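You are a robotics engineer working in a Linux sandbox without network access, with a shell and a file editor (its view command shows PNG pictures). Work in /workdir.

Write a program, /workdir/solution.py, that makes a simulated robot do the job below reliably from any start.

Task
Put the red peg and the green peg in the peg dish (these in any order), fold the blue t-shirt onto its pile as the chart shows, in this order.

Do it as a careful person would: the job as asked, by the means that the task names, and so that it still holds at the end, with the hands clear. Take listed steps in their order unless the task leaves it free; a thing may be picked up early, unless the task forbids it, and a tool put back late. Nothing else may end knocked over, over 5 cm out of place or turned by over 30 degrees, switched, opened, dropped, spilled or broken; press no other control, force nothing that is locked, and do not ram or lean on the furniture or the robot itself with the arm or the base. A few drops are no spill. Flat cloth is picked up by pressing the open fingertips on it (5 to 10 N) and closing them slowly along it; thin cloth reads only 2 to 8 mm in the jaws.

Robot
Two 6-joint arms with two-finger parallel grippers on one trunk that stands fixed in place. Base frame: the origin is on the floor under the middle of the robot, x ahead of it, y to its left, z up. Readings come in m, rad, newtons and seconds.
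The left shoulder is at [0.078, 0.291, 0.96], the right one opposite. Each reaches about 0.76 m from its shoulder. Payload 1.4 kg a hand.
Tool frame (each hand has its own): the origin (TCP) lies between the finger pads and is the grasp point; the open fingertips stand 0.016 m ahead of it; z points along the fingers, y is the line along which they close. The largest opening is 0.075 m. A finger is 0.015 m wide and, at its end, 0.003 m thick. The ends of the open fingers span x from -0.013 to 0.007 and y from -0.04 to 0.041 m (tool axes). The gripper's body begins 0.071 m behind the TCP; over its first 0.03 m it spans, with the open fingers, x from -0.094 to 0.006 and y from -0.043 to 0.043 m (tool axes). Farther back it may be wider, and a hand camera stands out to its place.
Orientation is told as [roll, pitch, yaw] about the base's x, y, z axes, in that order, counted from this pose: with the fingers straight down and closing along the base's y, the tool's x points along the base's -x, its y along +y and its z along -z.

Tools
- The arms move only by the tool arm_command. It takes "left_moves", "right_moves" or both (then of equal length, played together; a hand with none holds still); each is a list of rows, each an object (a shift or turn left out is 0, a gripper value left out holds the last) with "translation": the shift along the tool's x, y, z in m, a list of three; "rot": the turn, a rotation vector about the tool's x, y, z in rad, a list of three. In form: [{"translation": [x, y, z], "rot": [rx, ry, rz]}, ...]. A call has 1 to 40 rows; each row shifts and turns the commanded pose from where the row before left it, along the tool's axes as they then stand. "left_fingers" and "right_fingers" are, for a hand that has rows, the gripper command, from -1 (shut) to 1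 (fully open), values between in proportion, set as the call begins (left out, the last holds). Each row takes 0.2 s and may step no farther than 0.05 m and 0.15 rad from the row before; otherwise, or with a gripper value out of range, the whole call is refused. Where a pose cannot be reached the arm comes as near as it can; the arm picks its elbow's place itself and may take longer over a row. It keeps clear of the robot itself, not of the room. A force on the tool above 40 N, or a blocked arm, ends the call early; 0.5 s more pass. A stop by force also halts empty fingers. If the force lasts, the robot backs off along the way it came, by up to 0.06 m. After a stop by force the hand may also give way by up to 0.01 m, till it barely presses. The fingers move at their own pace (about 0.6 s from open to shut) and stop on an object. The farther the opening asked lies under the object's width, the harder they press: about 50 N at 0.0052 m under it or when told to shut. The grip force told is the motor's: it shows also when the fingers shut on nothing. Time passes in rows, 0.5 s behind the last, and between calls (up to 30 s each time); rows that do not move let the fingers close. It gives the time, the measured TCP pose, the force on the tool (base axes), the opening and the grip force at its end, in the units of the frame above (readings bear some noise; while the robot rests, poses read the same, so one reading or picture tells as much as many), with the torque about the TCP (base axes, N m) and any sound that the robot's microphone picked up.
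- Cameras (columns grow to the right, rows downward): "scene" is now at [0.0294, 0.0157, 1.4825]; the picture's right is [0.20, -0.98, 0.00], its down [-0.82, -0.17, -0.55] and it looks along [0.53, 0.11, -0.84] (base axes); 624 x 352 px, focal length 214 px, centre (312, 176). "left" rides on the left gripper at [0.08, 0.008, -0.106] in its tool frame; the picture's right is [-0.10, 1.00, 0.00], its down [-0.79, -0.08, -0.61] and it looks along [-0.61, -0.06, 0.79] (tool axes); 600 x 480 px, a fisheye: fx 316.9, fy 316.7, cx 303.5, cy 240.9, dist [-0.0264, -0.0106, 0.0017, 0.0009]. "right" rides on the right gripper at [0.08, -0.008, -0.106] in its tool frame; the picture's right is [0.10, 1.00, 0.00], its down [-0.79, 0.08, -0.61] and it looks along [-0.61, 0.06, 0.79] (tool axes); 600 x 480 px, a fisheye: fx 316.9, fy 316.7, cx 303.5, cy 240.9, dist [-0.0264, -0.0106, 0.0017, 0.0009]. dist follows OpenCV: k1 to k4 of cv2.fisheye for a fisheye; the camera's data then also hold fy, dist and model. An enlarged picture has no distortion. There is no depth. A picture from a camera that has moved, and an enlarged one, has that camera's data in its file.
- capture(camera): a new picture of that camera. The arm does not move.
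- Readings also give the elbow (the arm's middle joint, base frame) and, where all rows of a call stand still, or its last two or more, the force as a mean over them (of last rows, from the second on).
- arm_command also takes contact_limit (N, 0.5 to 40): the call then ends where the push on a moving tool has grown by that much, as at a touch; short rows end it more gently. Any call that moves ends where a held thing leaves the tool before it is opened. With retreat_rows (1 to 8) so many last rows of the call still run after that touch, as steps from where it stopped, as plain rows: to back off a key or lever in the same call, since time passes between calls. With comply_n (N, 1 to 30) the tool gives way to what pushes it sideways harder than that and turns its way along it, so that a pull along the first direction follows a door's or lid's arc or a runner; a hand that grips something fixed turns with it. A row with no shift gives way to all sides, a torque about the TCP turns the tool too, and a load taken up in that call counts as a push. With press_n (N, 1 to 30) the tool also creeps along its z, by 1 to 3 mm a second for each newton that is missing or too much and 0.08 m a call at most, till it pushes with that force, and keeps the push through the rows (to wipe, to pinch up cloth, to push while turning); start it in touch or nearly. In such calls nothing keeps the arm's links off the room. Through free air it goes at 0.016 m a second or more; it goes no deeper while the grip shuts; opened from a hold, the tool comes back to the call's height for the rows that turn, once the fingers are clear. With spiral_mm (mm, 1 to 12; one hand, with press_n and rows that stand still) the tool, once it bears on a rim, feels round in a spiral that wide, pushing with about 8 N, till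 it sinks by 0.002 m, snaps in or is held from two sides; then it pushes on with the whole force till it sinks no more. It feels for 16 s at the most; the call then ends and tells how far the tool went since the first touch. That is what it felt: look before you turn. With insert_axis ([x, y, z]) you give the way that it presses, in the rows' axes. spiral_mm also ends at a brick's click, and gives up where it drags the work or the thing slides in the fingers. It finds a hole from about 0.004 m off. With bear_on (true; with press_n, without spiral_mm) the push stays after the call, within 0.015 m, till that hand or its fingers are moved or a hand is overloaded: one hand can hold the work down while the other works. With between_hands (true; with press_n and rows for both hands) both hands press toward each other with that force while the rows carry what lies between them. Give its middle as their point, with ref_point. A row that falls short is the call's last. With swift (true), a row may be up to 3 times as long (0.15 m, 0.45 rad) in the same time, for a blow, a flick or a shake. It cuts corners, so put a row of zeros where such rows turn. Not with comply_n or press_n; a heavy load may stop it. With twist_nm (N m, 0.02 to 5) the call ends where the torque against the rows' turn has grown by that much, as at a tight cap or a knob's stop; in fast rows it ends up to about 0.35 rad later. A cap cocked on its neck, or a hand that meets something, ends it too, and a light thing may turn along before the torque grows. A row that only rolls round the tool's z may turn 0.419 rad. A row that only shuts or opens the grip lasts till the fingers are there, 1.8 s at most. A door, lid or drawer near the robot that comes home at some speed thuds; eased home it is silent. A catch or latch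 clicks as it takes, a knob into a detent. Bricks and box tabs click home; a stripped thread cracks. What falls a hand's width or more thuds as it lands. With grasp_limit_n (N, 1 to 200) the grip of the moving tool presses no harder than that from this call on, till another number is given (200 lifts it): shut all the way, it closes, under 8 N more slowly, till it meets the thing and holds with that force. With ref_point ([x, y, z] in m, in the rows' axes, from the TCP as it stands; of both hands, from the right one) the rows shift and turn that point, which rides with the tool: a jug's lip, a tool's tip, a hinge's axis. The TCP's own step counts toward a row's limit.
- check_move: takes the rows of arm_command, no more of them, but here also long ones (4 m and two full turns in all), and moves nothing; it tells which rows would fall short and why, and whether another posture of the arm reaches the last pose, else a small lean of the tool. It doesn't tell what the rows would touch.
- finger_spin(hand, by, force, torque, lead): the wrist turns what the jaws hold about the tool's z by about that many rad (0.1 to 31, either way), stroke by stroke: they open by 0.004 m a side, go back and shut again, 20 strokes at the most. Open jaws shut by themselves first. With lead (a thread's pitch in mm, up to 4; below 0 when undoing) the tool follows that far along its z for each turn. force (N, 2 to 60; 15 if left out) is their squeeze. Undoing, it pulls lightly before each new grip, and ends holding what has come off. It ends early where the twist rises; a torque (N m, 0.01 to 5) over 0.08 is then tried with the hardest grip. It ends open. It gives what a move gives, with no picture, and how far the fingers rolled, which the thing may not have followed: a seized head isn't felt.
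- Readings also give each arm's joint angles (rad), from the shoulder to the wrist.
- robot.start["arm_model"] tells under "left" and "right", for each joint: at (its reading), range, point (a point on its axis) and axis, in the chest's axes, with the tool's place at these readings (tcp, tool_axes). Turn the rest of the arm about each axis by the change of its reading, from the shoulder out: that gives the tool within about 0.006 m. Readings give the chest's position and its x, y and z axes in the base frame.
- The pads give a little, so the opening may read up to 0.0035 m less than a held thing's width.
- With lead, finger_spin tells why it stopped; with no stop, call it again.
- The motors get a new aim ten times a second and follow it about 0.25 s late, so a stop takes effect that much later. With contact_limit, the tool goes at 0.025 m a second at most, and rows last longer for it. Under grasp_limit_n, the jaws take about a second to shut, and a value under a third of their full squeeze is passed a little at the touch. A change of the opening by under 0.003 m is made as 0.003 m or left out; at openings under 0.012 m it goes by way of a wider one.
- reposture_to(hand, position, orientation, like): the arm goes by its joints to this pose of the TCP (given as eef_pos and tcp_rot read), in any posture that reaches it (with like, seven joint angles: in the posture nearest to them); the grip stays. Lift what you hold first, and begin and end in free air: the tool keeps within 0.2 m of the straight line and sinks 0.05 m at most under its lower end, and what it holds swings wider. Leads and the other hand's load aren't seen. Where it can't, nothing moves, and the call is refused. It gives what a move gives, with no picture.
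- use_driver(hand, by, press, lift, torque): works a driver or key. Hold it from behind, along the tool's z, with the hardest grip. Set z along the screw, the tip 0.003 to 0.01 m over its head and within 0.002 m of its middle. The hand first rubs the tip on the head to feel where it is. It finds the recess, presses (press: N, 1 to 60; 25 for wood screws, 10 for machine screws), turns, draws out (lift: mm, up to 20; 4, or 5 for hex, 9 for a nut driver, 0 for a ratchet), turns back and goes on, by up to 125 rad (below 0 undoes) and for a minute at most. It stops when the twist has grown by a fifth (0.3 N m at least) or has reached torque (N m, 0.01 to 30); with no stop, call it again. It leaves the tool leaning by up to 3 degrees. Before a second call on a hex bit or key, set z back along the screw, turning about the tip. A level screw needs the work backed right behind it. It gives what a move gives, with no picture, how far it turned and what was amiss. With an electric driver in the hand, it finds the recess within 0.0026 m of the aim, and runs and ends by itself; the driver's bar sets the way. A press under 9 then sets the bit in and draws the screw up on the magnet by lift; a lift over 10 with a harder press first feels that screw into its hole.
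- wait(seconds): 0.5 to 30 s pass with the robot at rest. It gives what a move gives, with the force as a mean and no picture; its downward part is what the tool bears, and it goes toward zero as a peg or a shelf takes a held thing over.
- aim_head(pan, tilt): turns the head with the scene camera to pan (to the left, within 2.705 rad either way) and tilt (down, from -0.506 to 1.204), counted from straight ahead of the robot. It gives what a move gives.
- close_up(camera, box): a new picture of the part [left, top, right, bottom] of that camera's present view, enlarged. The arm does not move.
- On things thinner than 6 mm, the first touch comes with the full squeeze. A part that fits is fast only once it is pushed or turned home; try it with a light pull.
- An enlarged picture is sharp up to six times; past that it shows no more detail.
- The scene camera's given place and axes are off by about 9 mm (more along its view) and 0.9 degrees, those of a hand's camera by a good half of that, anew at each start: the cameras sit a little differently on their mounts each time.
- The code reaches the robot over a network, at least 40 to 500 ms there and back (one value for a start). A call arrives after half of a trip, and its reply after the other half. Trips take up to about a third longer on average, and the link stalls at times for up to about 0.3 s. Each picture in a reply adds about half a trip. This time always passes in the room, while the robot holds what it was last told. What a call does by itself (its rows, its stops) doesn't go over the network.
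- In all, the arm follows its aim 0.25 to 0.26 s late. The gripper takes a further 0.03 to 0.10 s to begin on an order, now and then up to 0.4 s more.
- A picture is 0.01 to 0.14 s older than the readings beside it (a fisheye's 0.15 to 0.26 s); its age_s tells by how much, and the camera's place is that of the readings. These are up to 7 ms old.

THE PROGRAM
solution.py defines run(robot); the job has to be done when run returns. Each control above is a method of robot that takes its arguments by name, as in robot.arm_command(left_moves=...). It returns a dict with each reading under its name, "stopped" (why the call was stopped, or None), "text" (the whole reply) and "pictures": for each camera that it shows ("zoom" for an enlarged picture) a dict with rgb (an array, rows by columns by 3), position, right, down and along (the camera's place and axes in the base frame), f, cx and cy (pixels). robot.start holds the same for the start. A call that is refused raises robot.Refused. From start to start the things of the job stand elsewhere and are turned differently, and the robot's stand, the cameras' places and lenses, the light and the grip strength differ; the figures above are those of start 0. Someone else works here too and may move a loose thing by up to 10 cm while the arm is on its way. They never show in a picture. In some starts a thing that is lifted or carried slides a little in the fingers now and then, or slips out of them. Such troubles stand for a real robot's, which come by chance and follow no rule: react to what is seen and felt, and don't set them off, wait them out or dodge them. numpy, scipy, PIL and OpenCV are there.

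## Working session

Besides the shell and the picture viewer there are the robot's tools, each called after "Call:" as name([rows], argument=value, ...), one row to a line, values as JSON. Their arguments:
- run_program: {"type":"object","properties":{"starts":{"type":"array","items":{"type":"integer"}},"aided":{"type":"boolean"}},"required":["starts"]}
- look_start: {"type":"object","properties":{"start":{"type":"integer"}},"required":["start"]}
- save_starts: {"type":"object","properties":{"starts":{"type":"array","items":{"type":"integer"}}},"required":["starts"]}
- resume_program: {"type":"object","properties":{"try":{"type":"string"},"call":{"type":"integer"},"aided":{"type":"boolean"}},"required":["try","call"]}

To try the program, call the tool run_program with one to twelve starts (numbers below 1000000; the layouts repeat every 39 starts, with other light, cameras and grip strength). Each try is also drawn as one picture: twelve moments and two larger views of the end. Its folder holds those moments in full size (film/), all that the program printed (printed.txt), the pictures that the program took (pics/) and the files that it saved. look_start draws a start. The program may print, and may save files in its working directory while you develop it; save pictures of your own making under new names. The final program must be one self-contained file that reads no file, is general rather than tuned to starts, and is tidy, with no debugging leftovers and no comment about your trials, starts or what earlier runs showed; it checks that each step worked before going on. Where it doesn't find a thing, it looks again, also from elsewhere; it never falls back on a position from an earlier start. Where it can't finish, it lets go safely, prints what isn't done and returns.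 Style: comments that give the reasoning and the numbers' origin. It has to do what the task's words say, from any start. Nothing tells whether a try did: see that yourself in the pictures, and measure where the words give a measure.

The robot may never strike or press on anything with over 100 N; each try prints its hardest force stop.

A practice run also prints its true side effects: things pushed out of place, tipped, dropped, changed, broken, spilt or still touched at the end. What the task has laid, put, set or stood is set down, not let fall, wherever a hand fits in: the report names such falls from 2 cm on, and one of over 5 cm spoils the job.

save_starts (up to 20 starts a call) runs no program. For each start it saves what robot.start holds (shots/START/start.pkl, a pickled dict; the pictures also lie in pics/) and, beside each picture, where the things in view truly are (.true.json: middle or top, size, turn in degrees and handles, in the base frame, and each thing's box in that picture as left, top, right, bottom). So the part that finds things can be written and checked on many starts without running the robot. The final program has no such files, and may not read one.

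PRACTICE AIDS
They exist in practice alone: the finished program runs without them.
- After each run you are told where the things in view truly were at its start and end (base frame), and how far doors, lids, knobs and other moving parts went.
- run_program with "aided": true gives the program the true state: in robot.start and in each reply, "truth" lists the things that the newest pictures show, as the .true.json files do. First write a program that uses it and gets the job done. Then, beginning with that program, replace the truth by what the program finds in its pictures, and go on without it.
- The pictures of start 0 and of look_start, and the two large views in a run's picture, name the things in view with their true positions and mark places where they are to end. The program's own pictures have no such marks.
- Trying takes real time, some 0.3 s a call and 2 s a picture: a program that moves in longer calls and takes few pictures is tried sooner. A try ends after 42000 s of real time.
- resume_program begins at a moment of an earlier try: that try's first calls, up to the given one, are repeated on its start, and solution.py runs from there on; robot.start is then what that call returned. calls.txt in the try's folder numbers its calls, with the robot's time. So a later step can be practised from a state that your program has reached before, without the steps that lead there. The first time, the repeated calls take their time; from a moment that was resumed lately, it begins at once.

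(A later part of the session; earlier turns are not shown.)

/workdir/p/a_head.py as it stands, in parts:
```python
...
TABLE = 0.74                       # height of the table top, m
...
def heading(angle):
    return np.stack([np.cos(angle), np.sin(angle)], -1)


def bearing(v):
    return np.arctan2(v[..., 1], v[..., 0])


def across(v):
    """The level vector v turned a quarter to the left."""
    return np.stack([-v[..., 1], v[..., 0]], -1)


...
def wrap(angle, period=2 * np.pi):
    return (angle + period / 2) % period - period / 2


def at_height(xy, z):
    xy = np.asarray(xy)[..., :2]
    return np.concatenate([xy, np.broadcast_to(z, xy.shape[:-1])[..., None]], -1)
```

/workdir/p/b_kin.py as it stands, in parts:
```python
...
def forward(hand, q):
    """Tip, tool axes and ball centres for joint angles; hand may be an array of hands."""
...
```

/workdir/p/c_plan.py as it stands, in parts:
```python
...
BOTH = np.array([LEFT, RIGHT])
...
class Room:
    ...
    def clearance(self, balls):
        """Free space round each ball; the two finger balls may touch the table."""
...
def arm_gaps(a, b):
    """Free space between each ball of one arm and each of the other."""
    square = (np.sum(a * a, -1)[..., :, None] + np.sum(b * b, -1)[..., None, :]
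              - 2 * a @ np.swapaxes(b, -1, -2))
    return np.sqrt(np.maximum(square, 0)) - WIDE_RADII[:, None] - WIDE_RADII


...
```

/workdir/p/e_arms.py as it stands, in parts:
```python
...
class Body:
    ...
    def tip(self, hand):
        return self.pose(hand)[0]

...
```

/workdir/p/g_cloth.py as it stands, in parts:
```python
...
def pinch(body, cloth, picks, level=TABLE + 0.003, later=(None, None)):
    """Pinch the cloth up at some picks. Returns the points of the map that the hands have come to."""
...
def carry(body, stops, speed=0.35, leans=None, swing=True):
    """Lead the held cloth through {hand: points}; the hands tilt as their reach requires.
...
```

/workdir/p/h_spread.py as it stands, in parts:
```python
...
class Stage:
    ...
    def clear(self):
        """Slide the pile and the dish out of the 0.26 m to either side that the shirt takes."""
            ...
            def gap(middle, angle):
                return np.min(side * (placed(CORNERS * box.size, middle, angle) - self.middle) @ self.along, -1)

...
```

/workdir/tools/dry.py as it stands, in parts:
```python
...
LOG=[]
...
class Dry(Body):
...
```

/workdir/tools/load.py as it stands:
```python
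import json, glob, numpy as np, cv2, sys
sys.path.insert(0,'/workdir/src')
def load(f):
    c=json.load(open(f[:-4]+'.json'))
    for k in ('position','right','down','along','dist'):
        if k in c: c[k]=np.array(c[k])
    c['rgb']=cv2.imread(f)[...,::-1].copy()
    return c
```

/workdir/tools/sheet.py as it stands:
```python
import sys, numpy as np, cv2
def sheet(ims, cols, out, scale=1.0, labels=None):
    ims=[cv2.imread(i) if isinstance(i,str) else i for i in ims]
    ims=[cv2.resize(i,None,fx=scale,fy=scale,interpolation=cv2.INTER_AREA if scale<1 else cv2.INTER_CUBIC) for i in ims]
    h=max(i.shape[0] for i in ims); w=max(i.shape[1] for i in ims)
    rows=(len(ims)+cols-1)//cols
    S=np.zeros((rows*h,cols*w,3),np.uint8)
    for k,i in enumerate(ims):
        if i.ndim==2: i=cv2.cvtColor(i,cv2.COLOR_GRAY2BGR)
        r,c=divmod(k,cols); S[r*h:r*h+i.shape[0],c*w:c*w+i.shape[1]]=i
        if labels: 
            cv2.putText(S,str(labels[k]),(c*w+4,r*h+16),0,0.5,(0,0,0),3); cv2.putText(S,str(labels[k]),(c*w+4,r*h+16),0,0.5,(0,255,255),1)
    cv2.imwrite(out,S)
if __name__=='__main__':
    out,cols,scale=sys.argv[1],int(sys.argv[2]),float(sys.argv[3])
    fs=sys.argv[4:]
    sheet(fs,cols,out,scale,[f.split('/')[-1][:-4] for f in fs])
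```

```bash
cd /workdir; cat p/f_push.py; cat tools/dry.py; cat /tmp/h.py; cat emu.sh rep.sh
```

```text
# ---------------------------------------------------------------- sliding the pile and the dish
# Both may stand where the shirt has to be spread, and the pile where only one hand reaches it.
# They are slid as far as need be, and back again in the end.
PILE_SIZE, DISH_SIZE = np.array([0.212, 0.176]), np.array([0.13, 0.12])
PUSH_GAP = 0.035        # the fingers come down this far from a side, which covers the head camera's error
CORNERS = np.array([[1, 1], [-1, 1], [-1, -1], [1, -1], [1, 1]]) / 2
# All pushes that are considered: the way, the side, the slant off its normal (with more, the
# fingers slide along the side), and the turn on the way.
WAYS, SIDES, SLANTS, TURNS = (a.ravel() for a in np.meshgrid(
    np.geomspace(0.008, 0.22, 13), np.arange(4) * np.pi / 2, np.linspace(-0.25, 0.25, 5),
    np.linspace(-3, 3, 5), indexing='ij'))
TURNS = TURNS * WAYS


def placed(points, middle, angle):
    """Points (ahead, to the left) of a thing, for one or many poses of it."""
    ahead = heading(np.asarray(angle))[..., None, :]
    return middle[..., None, :] + points[:, :1] * ahead + points[:, 1:] * across(ahead)


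class Box:
    """The pile or the dish: where it stands, where it was found, and how it is slid."""

    def __init__(self, body, name, colour_map, size, top, middle, angle):
        self.body, self.name, self.colour_map, self.size, self.top = body, name, colour_map, size, top
        self.middle, self.angle = middle, angle
        self.border = along_border(CORNERS * size, 0.012)
        self.shortfall = {}                 # by how much pushes fell short, for each hand and side
        self.locate()
        self.home = (self.middle, self.angle)

    def locate(self):
        """Look for the box round where it should be.

        The head sees the near sides low and the far sides high, so the outline is taken at
        two thirds of the height.
        """
        view = self.body.scene(self.middle + 0.27 * heading(np.arange(8) * np.pi / 4))
        seen = self.colour_map(view, (TABLE + 2 * self.top) / 3)
        misfit, self.middle, self.angle = fit_shape(seen, self.border, self.middle, self.angle, 0.12, 0.5)
        note(self.name, self.middle, np.degrees(self.angle), 'misfit', misfit)  #dev
        if misfit > 0.016:
            raise Trouble(f'the {self.name} is not in sight')
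        corners = placed(CORNERS * self.size, self.middle, self.angle)
        self.map = polygon(corners)
        self.cover = hull(self.map | polygon(view.cast(view.pixels(at_height(corners, self.top)), TABLE)))
        self.body.room.put(self.name, self.map, self.top)

    def from_home(self, middle, angle):
        return length(middle - self.home[0]) + self.size[0] / 2 * np.abs(wrap(angle - self.home[1]))

    def best_pose(self, cost):
        """Of the poses within 0.35 m and 0.4 rad of the present one, that of the least cost."""
        x, y, turn = (a.ravel() for a in np.meshgrid(*[np.linspace(-0.35, 0.35, 71)] * 2, np.linspace(-0.4, 0.4, 9)))
        middles, angles = self.middle + np.stack([x, y], -1), self.angle + turn
        best = np.argmin(cost(middles, angles))
        return middles[best], angles[best]

    def drag(self, cost):
        """Lay the open fingers on the box and draw it to the pose of the least cost.

        At 6 N the fingers hold better on a folded shirt than that does on the table.
        """
        body = self.body
        for _ in range(3):
            middle, angle = self.best_pose(cost)
            note('drag goal', middle, np.degrees(angle), 'cost', cost(self.middle, self.angle), '->', cost(middle, angle))  #dev
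            if cost(self.middle, self.angle) < cost(middle, angle) + 0.018:
                return
            shares = np.linspace(0, 1, 7)
            turns, best = shares * (angle - self.angle), (np.inf, None)
            tracks = placed(np.array([[0, 0], [-0.03, 0], [-0.06, 0], [0.04, 0]]),
                            self.middle + np.outer(shares, middle - self.middle), self.angle + turns)
            del body.room.blocks[self.name]
            for hand, k in itertools.product(BOTH, range(tracks.shape[1])):
                track = at_height(tracks[:, k] + body.offset(hand), self.top)
                costs, poses = grips(body.room, hand, track[0], self.angle + np.pi / 2, np.pi / 2, 0.5)
                axes = forward(hand, poses)[1]
                path = inverse(hand, track[:, None], np.array([turned(axes, turn) for turn in turns]))
                costs += (0.15 * k + 10 * np.maximum(np.maximum(JOINT_MIN - path, path - JOINT_MAX), 0).max((0, 2))
                          + 100 * np.maximum(MARGIN - body.room.clearance(forward(hand, path)[2]), 0).max((0, 2)))
                if costs.size and costs.min() < best[0]:
                    best = (costs.min(), (hand, path[:, np.argmin(costs)]))
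            if best[1] is None:
                raise Trouble(f'the {self.name} is out of reach')
            hand, path = best[1]
            note('drag hand', hand, 'cost', best[0])  #dev
            tips = forward(hand, path)[0]
            body.transit({hand: shifted(hand, path[0], 0.05 * UP)}, opening=FULL_OPENING)
            body.press({hand: tips[0]}, 6.0)
            # The soft arm trails a dragging command by some 0.025 m, so that reaches farther.
            error, lead = body.tip(hand) - tips[0], at_height(0.025 * unit((tips[-1] - tips[0])[:2]), 0.0)
            rows = np.tile(body.joints(), (len(path), 1, 1))
            rows[1:, hand] = [pressing(hand, shifted(hand, q, error + lead), 6.0) for q in path[1:]]
            body.play(rows, [hand], 0.1)
            note('drag short', tips[-1] + error - body.tip(hand))  #dev
            self.middle, self.angle = middle + (body.tip(hand) - error - tips[-1])[:2], angle
            body.lead({hand: [body.tip(hand) + 0.05 * UP]})
            body.park()
            self.locate()

    def _contacts(self):
        """Where each push meets its side, and whether that is possible.

        Friction under a sliding box acts at its corners, so a force whose line passes the middle
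        at d bends its way by d / (half diagonal)^2 for each metre. Two fingertips carry the
        force anywhere between them.
        """
        inward, across_side = heading(self.angle + SIDES), np.abs(np.sin(SIDES)) > 0.5
        deep, wide = self.size[1 * across_side] / 2, self.size[1 * ~across_side] / 2
        wanted = -((deep ** 2 + wide ** 2) * TURNS / WAYS + deep * np.sin(SLANTS)) / np.cos(SLANTS)
        aside = np.clip(wanted, 0.055 - wide, wide - 0.055)
        return aside[:, None] * across(inward) - deep[:, None] * inward, np.abs(wanted - aside) < 0.03

    def _pose(self, k, contact):
        """The best hand, joints and opening with which push k begins, or None.

        The flat side of the fingers faces the box, or their slanting side if they lean well
        back. Where they lean sideways for reach they are brought together, so that the upper
        fingertip stays below the top of the lowest shirt.
        """
        inward = heading(self.angle + SIDES[k])
        lead, lean = (a.ravel() for a in np.meshgrid([-0.05, -0.2, 0.55], np.linspace(-0.7, 0.7, 15)))
        axes = tool_axes(bearing(inward) + np.pi * (lead < 0), lead)
        axes = Rotation.from_rotvec(np.outer(lean, at_height(inward, 0.0))).as_matrix() @ axes
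        opening = np.minimum(FULL_OPENING, 0.01 / (np.abs(np.sin(lean)) + 1e-6))
        heights = TABLE + 0.009 + opening / 2 * np.abs(np.sin(lean))
        tips = np.stack([self.middle + contact - PUSH_GAP * inward, self._track(k, contact)[-1]])
        q = inverse(BOTH[:, None, None], at_height(tips, 0.0)[:, None] + np.outer(heights, UP),
                    np.stack([axes, turned(axes, TURNS[k])]))
        spare = np.minimum(q - JOINT_MIN, JOINT_MAX - q).min((1, 3))
        cost = 2 * lean ** 2 + (lead + 0.2) ** 2 + 2 * np.maximum(0.2 - spare, 0)
        for hand, way in sorted(zip(*np.nonzero(spare > 0.02)), key=cost.__getitem__)[:6]:
            if self.body.room.clearance(forward(hand, q[hand, :, way])[2]).min() > MARGIN / 2:
                return hand, q[hand, 0, way], opening[way]
        return None

    def _track(self, k, contact):
        shares = np.linspace(0, 1, 5)
        ahead = heading(self.angle + SIDES[k] + SLANTS[k] + shares * TURNS[k] / 2)
        return (self.middle + shares[:, None] * WAYS[k] * ahead
                + length(contact) * heading(bearing(contact) + shares * TURNS[k]))

    def _plan(self, cost, room_left):
        """The first of the two pushes that lower the cost most, or None if none is worth making."""
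        contacts, possible = self._contacts()
        _, short, spots = np.unique(np.round(contacts / 0.03), True, True, axis=0)
        possible &= np.array([self._pose(k, contacts[k]) is not None for k in short])[spots.ravel()]
        pushes = np.flatnonzero(possible)
        effort = 0.008 + WAYS[pushes] * (0.02 + 0.2 * SLANTS[pushes] ** 2) + 0.01 * np.abs(TURNS[pushes])

        def after(middle, angle):
            return (middle + WAYS[pushes, None] * heading(angle + (SIDES + SLANTS + TURNS / 2)[pushes]),
                    angle + TURNS[pushes])

        middles, angles = after(self.middle, self.angle)
        once = cost(middles, angles)
        twice = np.min(cost(*after(middles[:, None], angles[:, None])) + effort, -1, initial=np.inf)
        total = effort + np.minimum(once, 0.92 * twice + 0.08 * once) + 3 * np.maximum(-room_left(middles), 0)
        for best in np.argsort(total)[:200]:
            if total[best] > cost(self.middle, self.angle) - 0.006:
                break
            if pose := self._pose(pushes[best], contacts[pushes[best]]):
                return pushes[best], contacts[pushes[best]], *pose
        return None

    def push(self, cost, free):
        """Push the box by its sides to where the cost of its middle and angle is least.

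        free maps the distance to other things and to the table's edge.
        """
        body, spare = self.body, min(sample(free, self.middle), self.size[1] / 2 + 0.01)
        for _ in range(8):
            block = body.room.blocks.pop(self.name)
            plan = self._plan(cost, lambda middles: sample(free, middles) - spare)
            body.room.blocks[self.name] = block
            if not plan:
                return
            k, contact, hand, q, opening = plan
            inward, key, track = heading(self.angle + SIDES[k]), (hand, SIDES[k]), self._track(k, contact)
            goal = track[-1] - length(contact) * heading(bearing(contact) + TURNS[k])
            note('push', self.name, 'side', round(SIDES[k] / np.pi * 2), 'slant', SLANTS[k], 'way', WAYS[k], 'turn', np.degrees(TURNS[k]), 'expect', goal, 'hand', hand, 'opening', opening, 'short', self.shortfall.get(key))  #dev
            above = (self.top - TABLE + 0.03) * UP
            body.transit({hand: shifted(hand, q, above)}, opening=opening)
            del body.room.blocks[self.name]
            tip, axes, _ = forward(hand, q)
            track = tip + at_height(track - track[0] + (PUSH_GAP + self.shortfall.get(key, 0.0)) * inward, 0.0)
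            back = track[-1] - at_height(0.025 * inward, 0.0)
            turns = np.array([turned(axes, share * TURNS[k]) for share in (0, 0, 0, 0.25, 0.5, 0.75, 1, 1, 1)])
            body.lead({hand: [tip + 0.025 * UP, tip, *track, back, back + above]}, turns={hand: turns},
                      speed=[0.12, 0.04, 0.06] + [0.1] * 5 + [0.2])
            body.room.put(self.name, self.map | (length(MAP_POINTS - goal) < self.size[0] / 2), self.top)
            body.park()
            self.middle, self.angle = goal, self.angle + TURNS[k]
            self.locate()
            self.shortfall[key] = np.clip(self.shortfall.get(key, 0.0) + (goal - self.middle) @ inward, -0.025, 0.03)


def find_pile(body, table):
    """The pile is the print with an outline of the right size round it; its angle is that of the collar."""
    view = body.scene(MAP_POINTS[grown(table.shirt | table.pile, 0.03)][::50])
    cloth, border = cloth_map(view, PILE_TOP - 0.014), along_border(CORNERS * PILE_SIZE, 0.012)
    fits = [fit_shape(cloth, border, sun, angle, 0.024, 0.4) for sun, angle in find_prints(view, PILE_TOP)]
    if not fits:
        raise Trouble('the pile is not in sight')
    return Box(body, 'pile', cloth_map, PILE_SIZE, PILE_TOP, *min(fits, key=lambda fit: fit[0])[1:])


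# kinematics only: the folding steps on ideal cloth maps
import sys,pickle,types; sys.path.insert(0,'/workdir/tools'); import prog, numpy as np
G={}; prog.use(G,'y'); globals().update({k:v for k,v in G.items() if not k.startswith('__')})
LOG=[]
def note(*a): LOG.append(a)
for k in ('look','tell','peek'): G[k]=lambda *a,**k:None
G['note']=note; G['seen_shift']=lambda *a:np.zeros(2)
LAY=pickle.load(open('/workdir/sim/layouts.pkl','rb'))
class Dry(Body):
    def __init__(s):
        s.room=Room(); s.aim=PARK.copy(); s.offsets=([np.zeros(2)],[np.zeros(2)]); s.pinched=[DOWN,DOWN]; s.w=[0.075,0.075]; s.paths=[]
    def pose(s,h): return forward(h,s.aim[h])[:2]
    def joints(s): return s.aim.copy()
    def opening(s,h): return s.w[h] or 0.004
    def force(s,h): return np.array([0,0,6.0])
    def play(s,path,hands,speed=0,opening=None,**o):
        s.paths.append(np.array(path)); 
        for h in hands: s.aim[h]=path[-1][h]
        return True
    def fingers(s,hands,opening,**o):
        for h in hands: s.w[h]=opening
    def press(s,targets,force,opening=None):
        s.lead({h:p+np.outer([0.025,0.012,0],UP) for h,p in targets.items()})
    def hand_view(s,h): return None
    def scene(s,r=None): return None
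def rect(m,a,size): return polygon(placed(CORNERS*size,np.array(m[:2],float),a))
class DBox(Box):
    def locate(s):
        s.map=s.cover=rect(s.middle,s.angle,s.size); s.body.room.put(s.name,s.map,s.top)
    def drag(s,cost):
        s.middle,s.angle=s.best_pose(cost); note('drag',s.middle,np.degrees(s.angle),float(cost(s.middle,s.angle))); s.locate()
    def push(s,cost,free): s.drag(cost)
def world(n):
    L=LAY[n]; b=Dry(); t=types.SimpleNamespace(); a,d=L['front']; t.depth=MAP_POINTS@heading(a)-d; c=L['chart']
    t.chart=rect(np.array(c[:2])+0.05*heading(c[2]),c[2],np.array([0.12,0.42])); b.room.put('chart',t.chart,TABLE+0.27)
    t.dish=rect(L['dish'],L['dish'][2],DISH_SIZE); G['Box']=DBox
    G['find_pile']=lambda b,t:DBox(b,'pile',None,PILE_SIZE,PILE_TOP,np.array(L['pile'][:2]),wrap(L['pile'][2]+np.pi/2))
    st=Stage(b,t); st.shirt=lambda h=0:st.cloth; st.cloth=np.zeros(MAP_SHAPE,bool); st.clear(); return b,st
def shape(st,hem_hand,skew,pts,shift=0.0):
    out=heading(bearing(st.out)+skew); up=-SIDE[hem_hand]*across(out); o=st.at(shift,min(0.03,np.sqrt(0.56**2-(st.middle[0]-0.135)**2)-0.48)*SIDE[hem_hand])-0.197*up
    return polygon([o+a*out+b*up for a,b in pts])
HALF=[tuple(p) for p in PATTERN]+[(0,0.40),(-0.052,0.423),(-0.091,0.40),(-0.091,0)]
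STRIP=[(0.091,0),(0.091,0.40),(0.052,0.423),(0,0.40),(-0.052,0.423),(-0.091,0.40),(-0.091,0)]
PACK=[(0.091,0.205),(0.091,0.42),(-0.091,0.42),(-0.091,0.205)]
def step(b,f):
    LOG.clear(); b.aim=PARK.copy()
    try: f(); r=''
    except Trouble as e: r=str(e)
    fl=[a[1] for a in LOG if 'fault' in a[0]]
    return ' '.join(f'{1000*x:.0f}' if x>0.006 else '.' for x in fl)+' '+r
def run(n,hem,skew,which='tfhp'):
    b,st=world(n); G['hanging']=lambda *a:(0.3,0.3,True); out=[]
    lie=Lie(shape(st,hem,skew,HALF),st)
    if 't' in which: out.append(step(b,lambda:turn_over(b,st,lie)))
    if 'f' in which: out.append(step(b,lambda:fold_far_side(b,lie)))
    st.cloth=shape(st,hem,skew,STRIP)
    if 'h' in which: out.append(step(b,lambda:fold_hem_up(b,st,lie)))
    st.cloth=shape(st,hem,skew,PACK)
    if 'p' in which: out.append(step(b,lambda:put_on_pile(b,st,lie.up))); out.append(str([a[1:] for a in LOG if a[0]=='drag']))
    return f'{n} x {st.middle[0]:.2f} y {st.middle[1]:.2f} a {bearing(st.out):.1f} hem {hem} skew {skew}: '+' | '.join(out)
if __name__=='__main__':
    from multiprocessing import Pool
    jobs=[(int(n),h,s,sys.argv[1]) for n in sys.argv[3:] for h in (0,1) for s in eval(sys.argv[2])]
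    for r in Pool(2).starmap(run,jobs): print(r)
import sys; sys.path.insert(0,'/workdir/tools')
from dry import *
for n,hem,skew,sh in ((19,0,-0.07,-0.012),(19,0,0,0),(19,1,0.07,0),(6,0,0,0)):
    b,st=world(n); lie=Lie(shape(st,hem,skew,HALF),st); st.cloth=shape(st,hem,skew,STRIP,sh); print(step(b,lambda:fold_hem_up(b,st,lie)))
    P=b.paths[-3]; tip,ax,B=forward(BOTH,P); gap=arm_gaps(B[:,0],B[:,1])
    for k in range(0,len(P),3): print(k,tip[k,0],(-ax[k,0,:2,2]).round(2),round(float(np.degrees(bearing(ax[k,0,:,0])))),'|',tip[k,1],(-ax[k,1,:2,2]).round(2),round(float(np.degrees(bearing(ax[k,1,:,0])))),'gap',gap[k].min().round(3),np.unravel_index(gap[k].argmin(),gap[k].shape)[0],np.unravel_index(gap[k].argmin(),gap[k].shape)[1],'free',b.room.clearance(B[k])[:,2:].min(1).round(3),P[k,1-hem].round(1))
#!/bin/bash
# two at a time
cd /workdir; export OMP_NUM_THREADS=1 OPENBLAS_NUM_THREADS=1; cp solution.py /tmp/sol_$$.py; export SOL=/tmp/sol_$$.py
printf '%s\n' "$@" | xargs -P2 -n1 python sim/emu.py 2>&1
#!/bin/bash
# rep.sh dir... : sheet of zooms + key notes
cd /workdir; F=""; for d in "$@"; do [ -d $d/pics ] && F="$F $(ls $d/pics/*zoom.png)" || F="$F $(ls $d/*zoom.png)"; echo "== $d"; grep -h "^ *[0-9]* t=.*close_up\|# lie\|SLIP\|# box\|# stage\|DONE\|# ROUND\|# hung\|Error\|Trouble\|# drag goal\|# push\|!! .*[Ss]top" $d/log.txt | grep -v "note(" | sed 's/   # //; s/ t=None.*//' | tr '\n' '|' | cut -c1-${W:-2500}; echo; done
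rm -f view/a.png; python tools/sheet.py view/a.png ${C:-6} ${S:-0.36} $F
```

```bash
cd /workdir; ls runs | tail -5; grep -n "!!" runs/024_start19/log.txt | cut -c1-700; grep -n "lead fault\|hover\|# box\|lie:" runs/024_start19/log.txt | cut -c1-250; C=4 S=0.52 ./rep.sh runs/024_start19 > /dev/null
```

```text
022_start4
022_start6
022_start7
023_start19
024_start19
155:      !! left hand out of reach, approached as far as the arm can: row 21 (row 21: the arm would meet the other arm; short by 0.014 m and 0.035 rad)
170:      !! right hand out of reach, approached as far as the arm can: row 1 (row 1: joint 4 at its end (1 is at the shoulder); short by 0.027 m and 0.087 rad)
179:      !! right hand out of reach, approached as far as the arm can: row 2 (row 2: the arm would meet the other arm; short by 0.025 m and 0.14 rad)
194:      !! left hand out of reach, approached as far as the arm can: row 3 (row 3: the arm would meet the other arm; short by 0.028 m and 0.07 rad)
218:      !! right hand out of reach, approached as far as the arm can: row 2 (row 2: the arm can't take that pose from this posture; short by 0.011 m and 0.017 rad)
15:   # lie: misfit 0.0043 area 0.1126 flat True hem 0 turn -6.5031 straight 0.378 folds [0.113 0.096] neat True
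24:   # hover 0 [0.443 0.163] closing -6.5031 tilt 0.0
28:   # hover 1 [ 0.409 -0.196] closing 173.4969 tilt 0.0
40:   # lead fault 0.0015
49:   # lead fault 0.0009
60:   # lead fault 0.0061
74:   # lie: misfit 0.005 area 0.1124 flat True hem 0 turn -2.4637 straight 0.394 folds [0.106 0.095] neat True
83:   # hover 0 [0.524 0.196] closing -2.4637 tilt 0.0
87:   # hover 1 [ 0.59  -0.106] closing 87.5363 tilt 0.375
99:   # lead fault 0.0001
112:   # lead fault 0.0007
126:   # box [0.368 0.016] -94.1826 size 0.1674 0.4314 fill 0.9956 widths [0.172 0.172 0.168 0.161 0.158]
135:   # hover 1 [0.313 0.215] closing 126.743 tilt 0.45
139:   # hover 0 [0.452 0.215] closing 44.8919 tilt 0.0
151:   # lead fault 0.0109
166:   # lead fault 0.0061
184:   # box [ 0.296 -0.072] -102.204 size 0.0513 0.1676 fill 0.9001 widths [0.057 0.05  0.044 0.035 0.048]
190:   # lead fault 0.0043
206:   # lie: misfit 0.0154 area 0.035 flat False hem 1 turn 21.1994 straight 0.052 folds [-0.035  0.041] neat False
214:   # hover 1 [ 0.442 -0.022] closing 135.0 tilt 0.0
233:   # lead fault 0.0068
247:   # lie: misfit 0.0131 area 0.0363 flat False hem 0 turn -2.1772 straight 0.15 folds [0.026 0.048] neat False
256:   # hover 1 [ 0.418 -0.19 ] closing 172.3373 tilt 0.0
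265:   # lead fault 0.0013
273:   # lead fault 0.0005
287:   # hover 0 [0.378 0.   ] closing 141.4286 tilt 0.075
296:   # lead fault 0.0012
301:   # lead fault 0.0009
311:   # lead fault 0.0071
316:   # lead fault 0.0005
323:   # lead fault 0.0005
```

View /workdir/view/a.png

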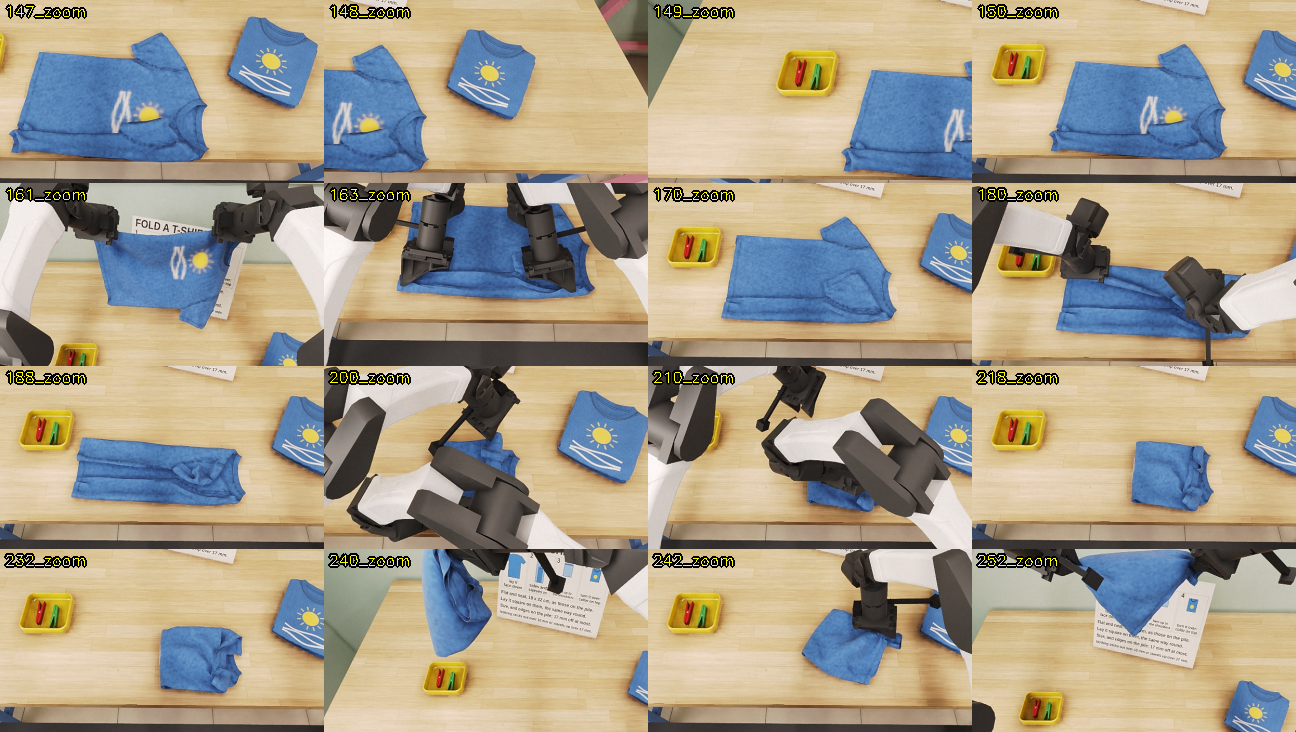

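```bash
cd /workdir; cat tools/prog.py; time python /tmp/h.py 2>&1 | cut -c1-200 | head -24
```

```text
import glob,sys,json,numpy as np,cv2
sys.path.insert(0,'/workdir/tools')
from load import load
from sheet import sheet
np.set_printoptions(precision=3,suppress=True,linewidth=200)
def source(upto='z'): return ''.join(open(f).read() for f in sorted(glob.glob('/workdir/p/[a-z]_*.py')) if f.split('/')[-1][0]<=upto)
def use(g,upto='z'): exec(compile(source(upto),'prog','exec'),g)
def things(n): return sum((json.load(open(f'/workdir/shots/{n%39}/pics/000_{c}.true.json'))['things'] for c in ('scene','left','right')),[])
def clear():
    out={}
    for d in sorted(glob.glob('/workdir/runs/005*')+glob.glob('/workdir/runs/009*')):
        out[int(d.split('start')[1])]=sorted(glob.glob(d+'/pics/*_scene.png'))[1]
    return out
def show(m): 
    m=m if m.ndim==3 else np.repeat(m[...,None].astype(np.uint8)*255,3,2)
    return np.ascontiguousarray(m[::-1,::-1,::-1])
. . 17 29 . 
0 [0.455 0.2   0.744] [-0.06  0.05] 138 | [0.308 0.207 0.746] [-0.36 -0.24] -146 gap 0.016 14 17 free [0.036 0.026] [1.2 1.1 0.9 0.7 1.8 0.5]
3 [0.454 0.19  0.79 ] [-0.08  0.05] 138 | [0.307 0.197 0.79 ] [-0.36 -0.29] -147 gap 0.012 14 17 free [0.083 0.012] [1.1 1.  1.1 0.6 1.8 0.5]
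6 [0.453 0.166 0.83 ] [-0.11  0.03] 138 | [0.306 0.173 0.828] [-0.35 -0.33] -147 gap 0.012 14 17 free [0.123 0.012] [1.1 0.8 1.3 0.6 1.7 0.5]
9 [0.45  0.125 0.857] [-0.15  0.05] 138 | [0.302 0.132 0.855] [-0.34 -0.35] -147 gap 0.012 15 10 free [0.151 0.012] [1.1 0.6 1.5 0.5 1.7 0.4]
12 [0.446 0.063 0.866] [-0.21  0.05] 136 | [0.297 0.072 0.864] [-0.34 -0.35] -149 gap 0.012 11 4 free [0.16  0.012] [1.  0.4 1.8 0.5 1.7 0.4]
15 [ 0.442 -0.015  0.866] [-0.26  0.13] 136 | [ 0.29  -0.004  0.864] [-0.34 -0.29] -149 gap 0.012 10 3 free [0.161 0.012] [0.9 0.2 2.  0.5 1.7 0.3]
18 [ 0.44  -0.076  0.844] [-0.27  0.3 ] 136 | [ 0.284 -0.067  0.844] [-0.35 -0.07] -131 gap 0.012 16 10 free [0.139 0.011] [0.9 0.2 2.1 0.6 1.8 0.1]
21 [ 0.437 -0.117  0.813] [-0.18  0.48] 142 | [ 0.283 -0.112  0.797] [-0.42  0.49] -112 gap 0.011 15 17 free [0.106 0.01 ] [ 1.1  0.7  1.8  0.9  2.2 -0.1]
24 [ 0.437 -0.139  0.771] [-0.18  0.47] 131 | [ 0.286 -0.131  0.751] [-0.53  0.63] -138 gap 0.011 14 16 free [0.065 0.009] [1.1 0.9 1.8 0.9 2.4 0.6]
. . 7 . . 
0 [0.456 0.204 0.744] [-0.06  0.05] 142 | [0.307 0.203 0.746] [-0.36 -0.24] -146 gap 0.019 11 4 free [0.036 0.025] [1.2 1.1 1.  0.6 1.8 0.5]
3 [0.456 0.193 0.789] [-0.09  0.04] 142 | [0.307 0.193 0.79 ] [-0.35 -0.27] -146 gap 0.012 14 17 free [0.083 0.012] [1.1 1.  1.1 0.6 1.8 0.5]
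6 [0.456 0.17  0.829] [-0.12  0.05] 142 | [0.306 0.169 0.829] [-0.35 -0.3 ] -147 gap 0.012 14 17 free [0.122 0.012] [1.1 0.8 1.3 0.6 1.8 0.5]
9 [0.456 0.129 0.856] [-0.18  0.09] 142 | [0.306 0.128 0.855] [-0.33 -0.3 ] -147 gap 0.012 15 10 free [0.15  0.017] [1.1 0.6 1.5 0.6 1.7 0.4]
12 [0.457 0.068 0.864] [-0.24  0.11] 139 | [0.305 0.067 0.865] [-0.32 -0.29] -148 gap 0.012 16 10 free [0.159 0.024] [1.  0.4 1.7 0.6 1.7 0.4]
15 [ 0.459 -0.008  0.865] [-0.28  0.2 ] 136 | [ 0.304 -0.009  0.865] [-0.36 -0.18] -146 gap 0.012 10 3 free [0.161 0.022] [0.9 0.3 1.9 0.6 1.8 0.3]
18 [ 0.459 -0.069  0.846] [-0.29  0.42] 135 | [ 0.301 -0.074  0.838] [-0.59  0.46] -118 gap 0.011 14 17 free [0.14  0.011] [1.2 0.7 1.7 1.  2.4 0.1]
21 [ 0.461 -0.113  0.809] [-0.23  0.48] 139 | [ 0.3   -0.116  0.804] [-0.47  0.57] -116 gap 0.011 15 16 free [0.102 0.019] [ 1.1  0.8  1.7  1.   2.3 -0. ]
24 [ 0.461 -0.132  0.771] [-0.23  0.49] 138 | [ 0.299 -0.135  0.766] [-0.48  0.64] -122 gap 0.011 15 16 free [0.064 0.011] [1.1 0.9 1.7 1.  2.4 0.1]
. . 34 . . 
0 [ 0.319 -0.208  0.746] [-0.36  0.24] 146 | [ 0.467 -0.199  0.744] [-0.11 -0.1 ] -139 gap 0.013 17 15 free [0.034 0.038] [1.1 1.2 0.9 0.7 1.8 0.5]
3 [ 0.318 -0.198  0.79 ] [-0.39  0.26] 146 | [ 0.467 -0.189  0.79 ] [-0.13 -0.12] -139 gap 0.012 17 14 free [0.02  0.084] [1.1 1.  1.  0.7 1.8 0.5]
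6 [ 0.316 -0.173  0.829] [-0.4   0.27] 146 | [ 0.466 -0.166  0.829] [-0.15 -0.16] -139 gap 0.012 17 15 free [0.017 0.124] [1.1 0.9 1.2 0.7 1.8 0.5]
real	0m2.137s
user	0m2.162s
sys	0m0.124s
```

```bash
cd /workdir; cat > /tmp/h2.py <<'EOF'
import sys; sys.path.insert(0,'/workdir/tools')
from dry import *
import itertools
def trial(xn,yn,skew,cn,cf,tw,lean,verbose=False):
    b=Dry(); out=heading(skew); up=-across(out)
    near=np.array([xn,yn]); far=near+0.148*out
    picks={1:(near,bearing(up)+cn,0.15),0:(far,bearing(up)+cf,0.15)}
    LOG.clear()
    try: pts=pinch(b,None,picks,TABLE+0.006)
    except Trouble as e: return None
    arc = np.array([[0.04, 0, 0.5], [0.16, 0, 0.9], [0.4, 0, 1], [0.7, 0.3, 0.95], [0.92, 0.7, 0.5], [1, 1, 0]])
    way=0.37*up
    stops={h:at_height(b.tip(h)[:2]+arc[:,:1]*way,TABLE+0.005+arc[:,1:]@[0.022,0.11]) for h in BOTH}
    l0=b.lead; b.lead=lambda tr,t,ax,**o:l0(tr,tw,ax,**o)
    carry(b,stops,0.2,np.outer(np.linspace(0.05,lean,6),up),swing=False)
    P=b.paths[-1]; tip,ax,B=forward(BOTH,P); gap=arm_gaps(B[:,0],B[:,1]).min((1,2))
    f=[a[1] for a in LOG if 'fault' in a[0]]
    s=f'fault {f[-1]*1000:4.1f} gap {gap.min()*1000:4.1f} end {gap[-1]*1000:4.1f} free {b.room.clearance(B)[...,2:].min()*1000:4.1f}'
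    for h in (1,0): s+=f' | wrist {(-ax[0,h,:2,2]).round(2)}->{(-ax[-1,h,:2,2]).round(2)} cl {np.degrees(wrap(bearing(ax[0,h,:,1])-bearing(up),np.pi)):.0f}->{np.degrees(wrap(bearing(ax[-1,h,:,1])-bearing(up),np.pi)):.0f}'
    return s
if __name__=='__main__':
    from multiprocessing import Pool
    J=list(itertools.product([0.30],[0.2],[0,0.08,0.16],[-0.6,0.6],[-0.6,0.0,0.6],[0.06],[0.1]))
    for j,r in zip(J,Pool(2).starmap(trial,J)): print(j,r)
EOF
OMP_NUM_THREADS=1 python /tmp/h2.py
```

```text
(0.3, 0.2, 0, -0.6, -0.6, 0.06, 0.1) fault  7.9 gap 10.3 end 11.8 free 22.7 | wrist [ 0.28 -0.28]->[ 0.29 -0.41] cl -44->-45 | wrist [0.11 0.04]->[-0.36  0.27] cl -33->-35
(0.3, 0.2, 0, -0.6, 0.0, 0.06, 0.1) fault 11.0 gap 11.6 end 11.9 free 13.0 | wrist [ 0.42 -0.39]->[ 0.41 -0.47] cl -43->-44 | wrist [0.25 0.  ]->[-0.33  0.21] cl -5->-5
(0.3, 0.2, 0, -0.6, 0.6, 0.06, 0.1) fault 11.1 gap 10.3 end 11.8 free 13.8 | wrist [ 0.33 -0.41]->[ 0.31 -0.45] cl -47->-47 | wrist [0.09 0.13]->[-0.13  0.22] cl 29->41
(0.3, 0.2, 0, 0.6, -0.6, 0.06, 0.1) fault  7.7 gap 11.6 end 11.7 free 10.3 | wrist [-0.35 -0.25]->[-0.32 -0.33] cl 36->35 | wrist [ 0. -0.]->[-0.33  0.31] cl -36->-37
(0.3, 0.2, 0, 0.6, 0.0, 0.06, 0.1) fault 12.6 gap 10.6 end 11.1 free 10.8 | wrist [-0.34 -0.27]->[-0.39 -0.4 ] cl 38->41 | wrist [0.3  0.03]->[-0.23  0.3 ] cl 6->2
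(0.3, 0.2, 0, 0.6, 0.6, 0.06, 0.1) fault  6.7 gap 11.2 end 11.6 free 10.4 | wrist [-0.29 -0.22]->[-0.33 -0.24] cl 37->42 | wrist [0.18 0.13]->[-0.05  0.31] cl 37->58
(0.3, 0.2, 0.08, -0.6, -0.6, 0.06, 0.1) None
(0.3, 0.2, 0.08, -0.6, 0.0, 0.06, 0.1) None
(0.3, 0.2, 0.08, -0.6, 0.6, 0.06, 0.1) None
(0.3, 0.2, 0.08, 0.6, -0.6, 0.06, 0.1) fault  8.2 gap 11.6 end 11.6 free 17.0 | wrist [-0.28 -0.24]->[-0.29 -0.3 ] cl 36->33 | wrist [-0.06  0.04]->[-0.35  0.32] cl -39->-41
(0.3, 0.2, 0.08, 0.6, 0.0, 0.06, 0.1) fault 13.2 gap  9.6 end  9.7 free 11.6 | wrist [-0.34 -0.27]->[-0.29 -0.4 ] cl 34->35 | wrist [0.29 0.03]->[-0.31  0.27] cl 1->-7
(0.3, 0.2, 0.08, 0.6, 0.6, 0.06, 0.1) fault  8.2 gap 11.0 end 11.0 free 18.5 | wrist [-0.28 -0.23]->[-0.21 -0.14] cl 36->44 | wrist [0.17 0.15]->[-0.1  0.3] cl 37->58
(0.3, 0.2, 0.16, -0.6, -0.6, 0.06, 0.1) None
(0.3, 0.2, 0.16, -0.6, 0.0, 0.06, 0.1) None
(0.3, 0.2, 0.16, -0.6, 0.6, 0.06, 0.1) None
(0.3, 0.2, 0.16, 0.6, -0.6, 0.06, 0.1) fault  9.1 gap 11.7 end 11.8 free 21.2 | wrist [-0.27 -0.25]->[-0.27 -0.36] cl 33->32 | wrist [ 0. -0.]->[-0.4  0.3] cl -39->-40
(0.3, 0.2, 0.16, 0.6, 0.0, 0.06, 0.1) fault 14.5 gap  9.1 end  9.1 free 19.4 | wrist [-0.31 -0.3 ]->[-0.32 -0.43] cl 34->34 | wrist [0.3  0.05]->[-0.34  0.26] cl -0->-6
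(0.3, 0.2, 0.16, 0.6, 0.6, 0.06, 0.1) fault  8.1 gap 11.3 end 11.3 free 23.8 | wrist [-0.26 -0.25]->[-0.24 -0.21] cl 34->41 | wrist [0.16 0.16]->[-0.09  0.35] cl 37->62
```

```bash
cd /workdir; sed -n 150,183p runs/024_start19/log.txt | cut -c1-260; grep -h "!!" runs/0{12,22}*/log.txt | sed 's/[0-9.]\+/N/g' | cut -c1-170 | sort | uniq -c | sort -rn | head -20
```

```text
 50 t=None cpu 0.0 real 11 capture camera=left
   # lead fault 0.0109
 51 t=225.6 cpu 0.1 real 208 arm_command left_moves=23 right_moves=23
      l p=[ 0.418 -0.124  0.841] F=[-4.0, 3.9, -0.4] w=0.003
      r p=[ 0.274 -0.095  0.82 ] F=[1.1, 0.5, 0.9] w=0.0033
      !! left hand out of reach, approached as far as the arm can: row 21 (row 21: the arm would meet the other arm; short by 0.014 m and 0.035 rad)
 52 t=226.6 cpu 0.0 real 29 reposture_to hand=left position=[0.4184, -0.1244, 0.8413] orientation=[-0.248, -0.483, -0.735]
   # lag mm [-3.  2. -0.] [ 4. 29. 38.] mrad [ -0.   2.  -1. -13.   5.   2.] [ -46. -122.  288. -363.  -54. -145.]
 53 t=None cpu 0.0 real 10 close_up camera=scene box=[237, 134, 457, 258]
   # TRUE folded {'own_corners': [[0.305, -0.095, 0.798], [0.392, -0.097, 0.828], [0.368, -0.087, 0.753], [0.412, -0.109, 0.753]], 'neck': [0.361, -0.186, 0.742], 'lies_open': 0.23, 'top_z': 0.839, 'size': None, 'centre': [0.355, -0.08, 0.764], 'yaw': None} ti
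 54 t=None cpu 0.0 real 12 capture camera=left
 55 t=None cpu 0.0 real 13 capture camera=right
 56 t=229.0 cpu 0.0 real 44 arm_command left_moves=3 left_fingers=0.07 right_moves=3 right_fingers=0.07
      l p=[ 0.415 -0.122  0.84 ] F=[-0.9, 0.8, 1.0] w=0.04
      r p=[ 0.274 -0.096  0.819] F=[0.1, -1.0, 0.2] w=0.0403
   # lag mm [-3.  2. -1.] [ 3. 28. 37.] mrad [ -0.   3.  -5. -10.   5.   2.] [ -46. -126.  285. -360.  -53. -145.]
   # lead fault 0.0061
 57 t=229.9 cpu 0.0 real 23 arm_command left_moves=3 right_moves=3
      l p=[ 0.415 -0.121  0.841] F=[2.5, -2.5, 0.1] w=0.04
      r p=[ 0.273 -0.096  0.824] F=[0.0, -2.8, 2.5] w=0.0403
      !! right hand out of reach, approached as far as the arm can: row 1 (row 1: joint 4 at its end (1 is at the shoulder); short by 0.027 m and 0.087 rad)
 58 t=230.9 cpu 0.0 real 13 reposture_to hand=right position=[0.2733, -0.0962, 0.8239] orientation=[-0.819, 0.811, 1.063]
   # lag mm [  0.  -0. -59.] [0. 0. 0.] mrad [  -3. -108.  -21.   72.   -6.   14.] [-0.  0.  1. -0.  0. -0.]
 59 t=None cpu 0.0 real 2 capture camera=left
 60 t=None cpu 0.0 real 2 capture camera=right
   # transit fault -0.0
 61 t=232.8 cpu 0.0 real 11 arm_command left_moves=10 right_moves=10 swift=True
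      l p=[0.494 0.02  0.836] F=[6.1, -3.7, -0.1] w=0.04
      r p=[ 0.305 -0.141  0.863] F=[1.3, 2.5, 0.3] w=0.0403
      !! right hand out of reach, approached as far as the arm can: row 2 (row 2: the arm would meet the other arm; short by 0.025 m and 0.14 rad)
 62 t=233.7 cpu 0.0 real 2 reposture_to hand=right position=[0.3053, -0.1409, 0.8634] orientation=[-0.728, 0.66, 0.859]
   # lag mm [ 337. -456. -204.] [ 0. -1. -0.] mrad [-1549. -1132.   599.   737.   204.   -13.] [ 2. -2. -1. -0. -1.  0.]
 63 t=None cpu 0.0 real 2 close_up camera=scene box=[186, 130, 436, 266]
   # TRUE seen {'own_corners': [[0.308, -0.12, 0.784], [0.366, -0.146, 0.793], [0.366, -0.086, 0.753], [0.412, -0.109, 0.752]], 'neck': [0.361, -0.186, 0.742], 'lies_open': 0.24, 'top_z': 0.795, 'size': None, 'centre': [0.352, -0.083, 0.755], 'yaw': None} tips
    192       !! stops so far: N, the hardest at N N
     20       !! left hand out of reach, approached as far as the arm can: row N (row N: the arm would meet the robot's body; short by N m and N rad)
      8       !! stopped in row N (right hand): the force on the tool passed its limit at N N (the readings are from after the stop); the commanded pose is now the measured one
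      3       !! stopped in row N (left hand): the force on the tool passed its limit at N N (the readings are from after the stop); the commanded pose is now the measured one
      3       !! left hand out of reach, approached as far as the arm can: row N (row N: the arm would meet the other arm; short by N m and N rad)
      1       !! right hand out of reach, approached as far as the arm can: row N (row N: the arm would meet the other arm; short by N m and N rad)
```

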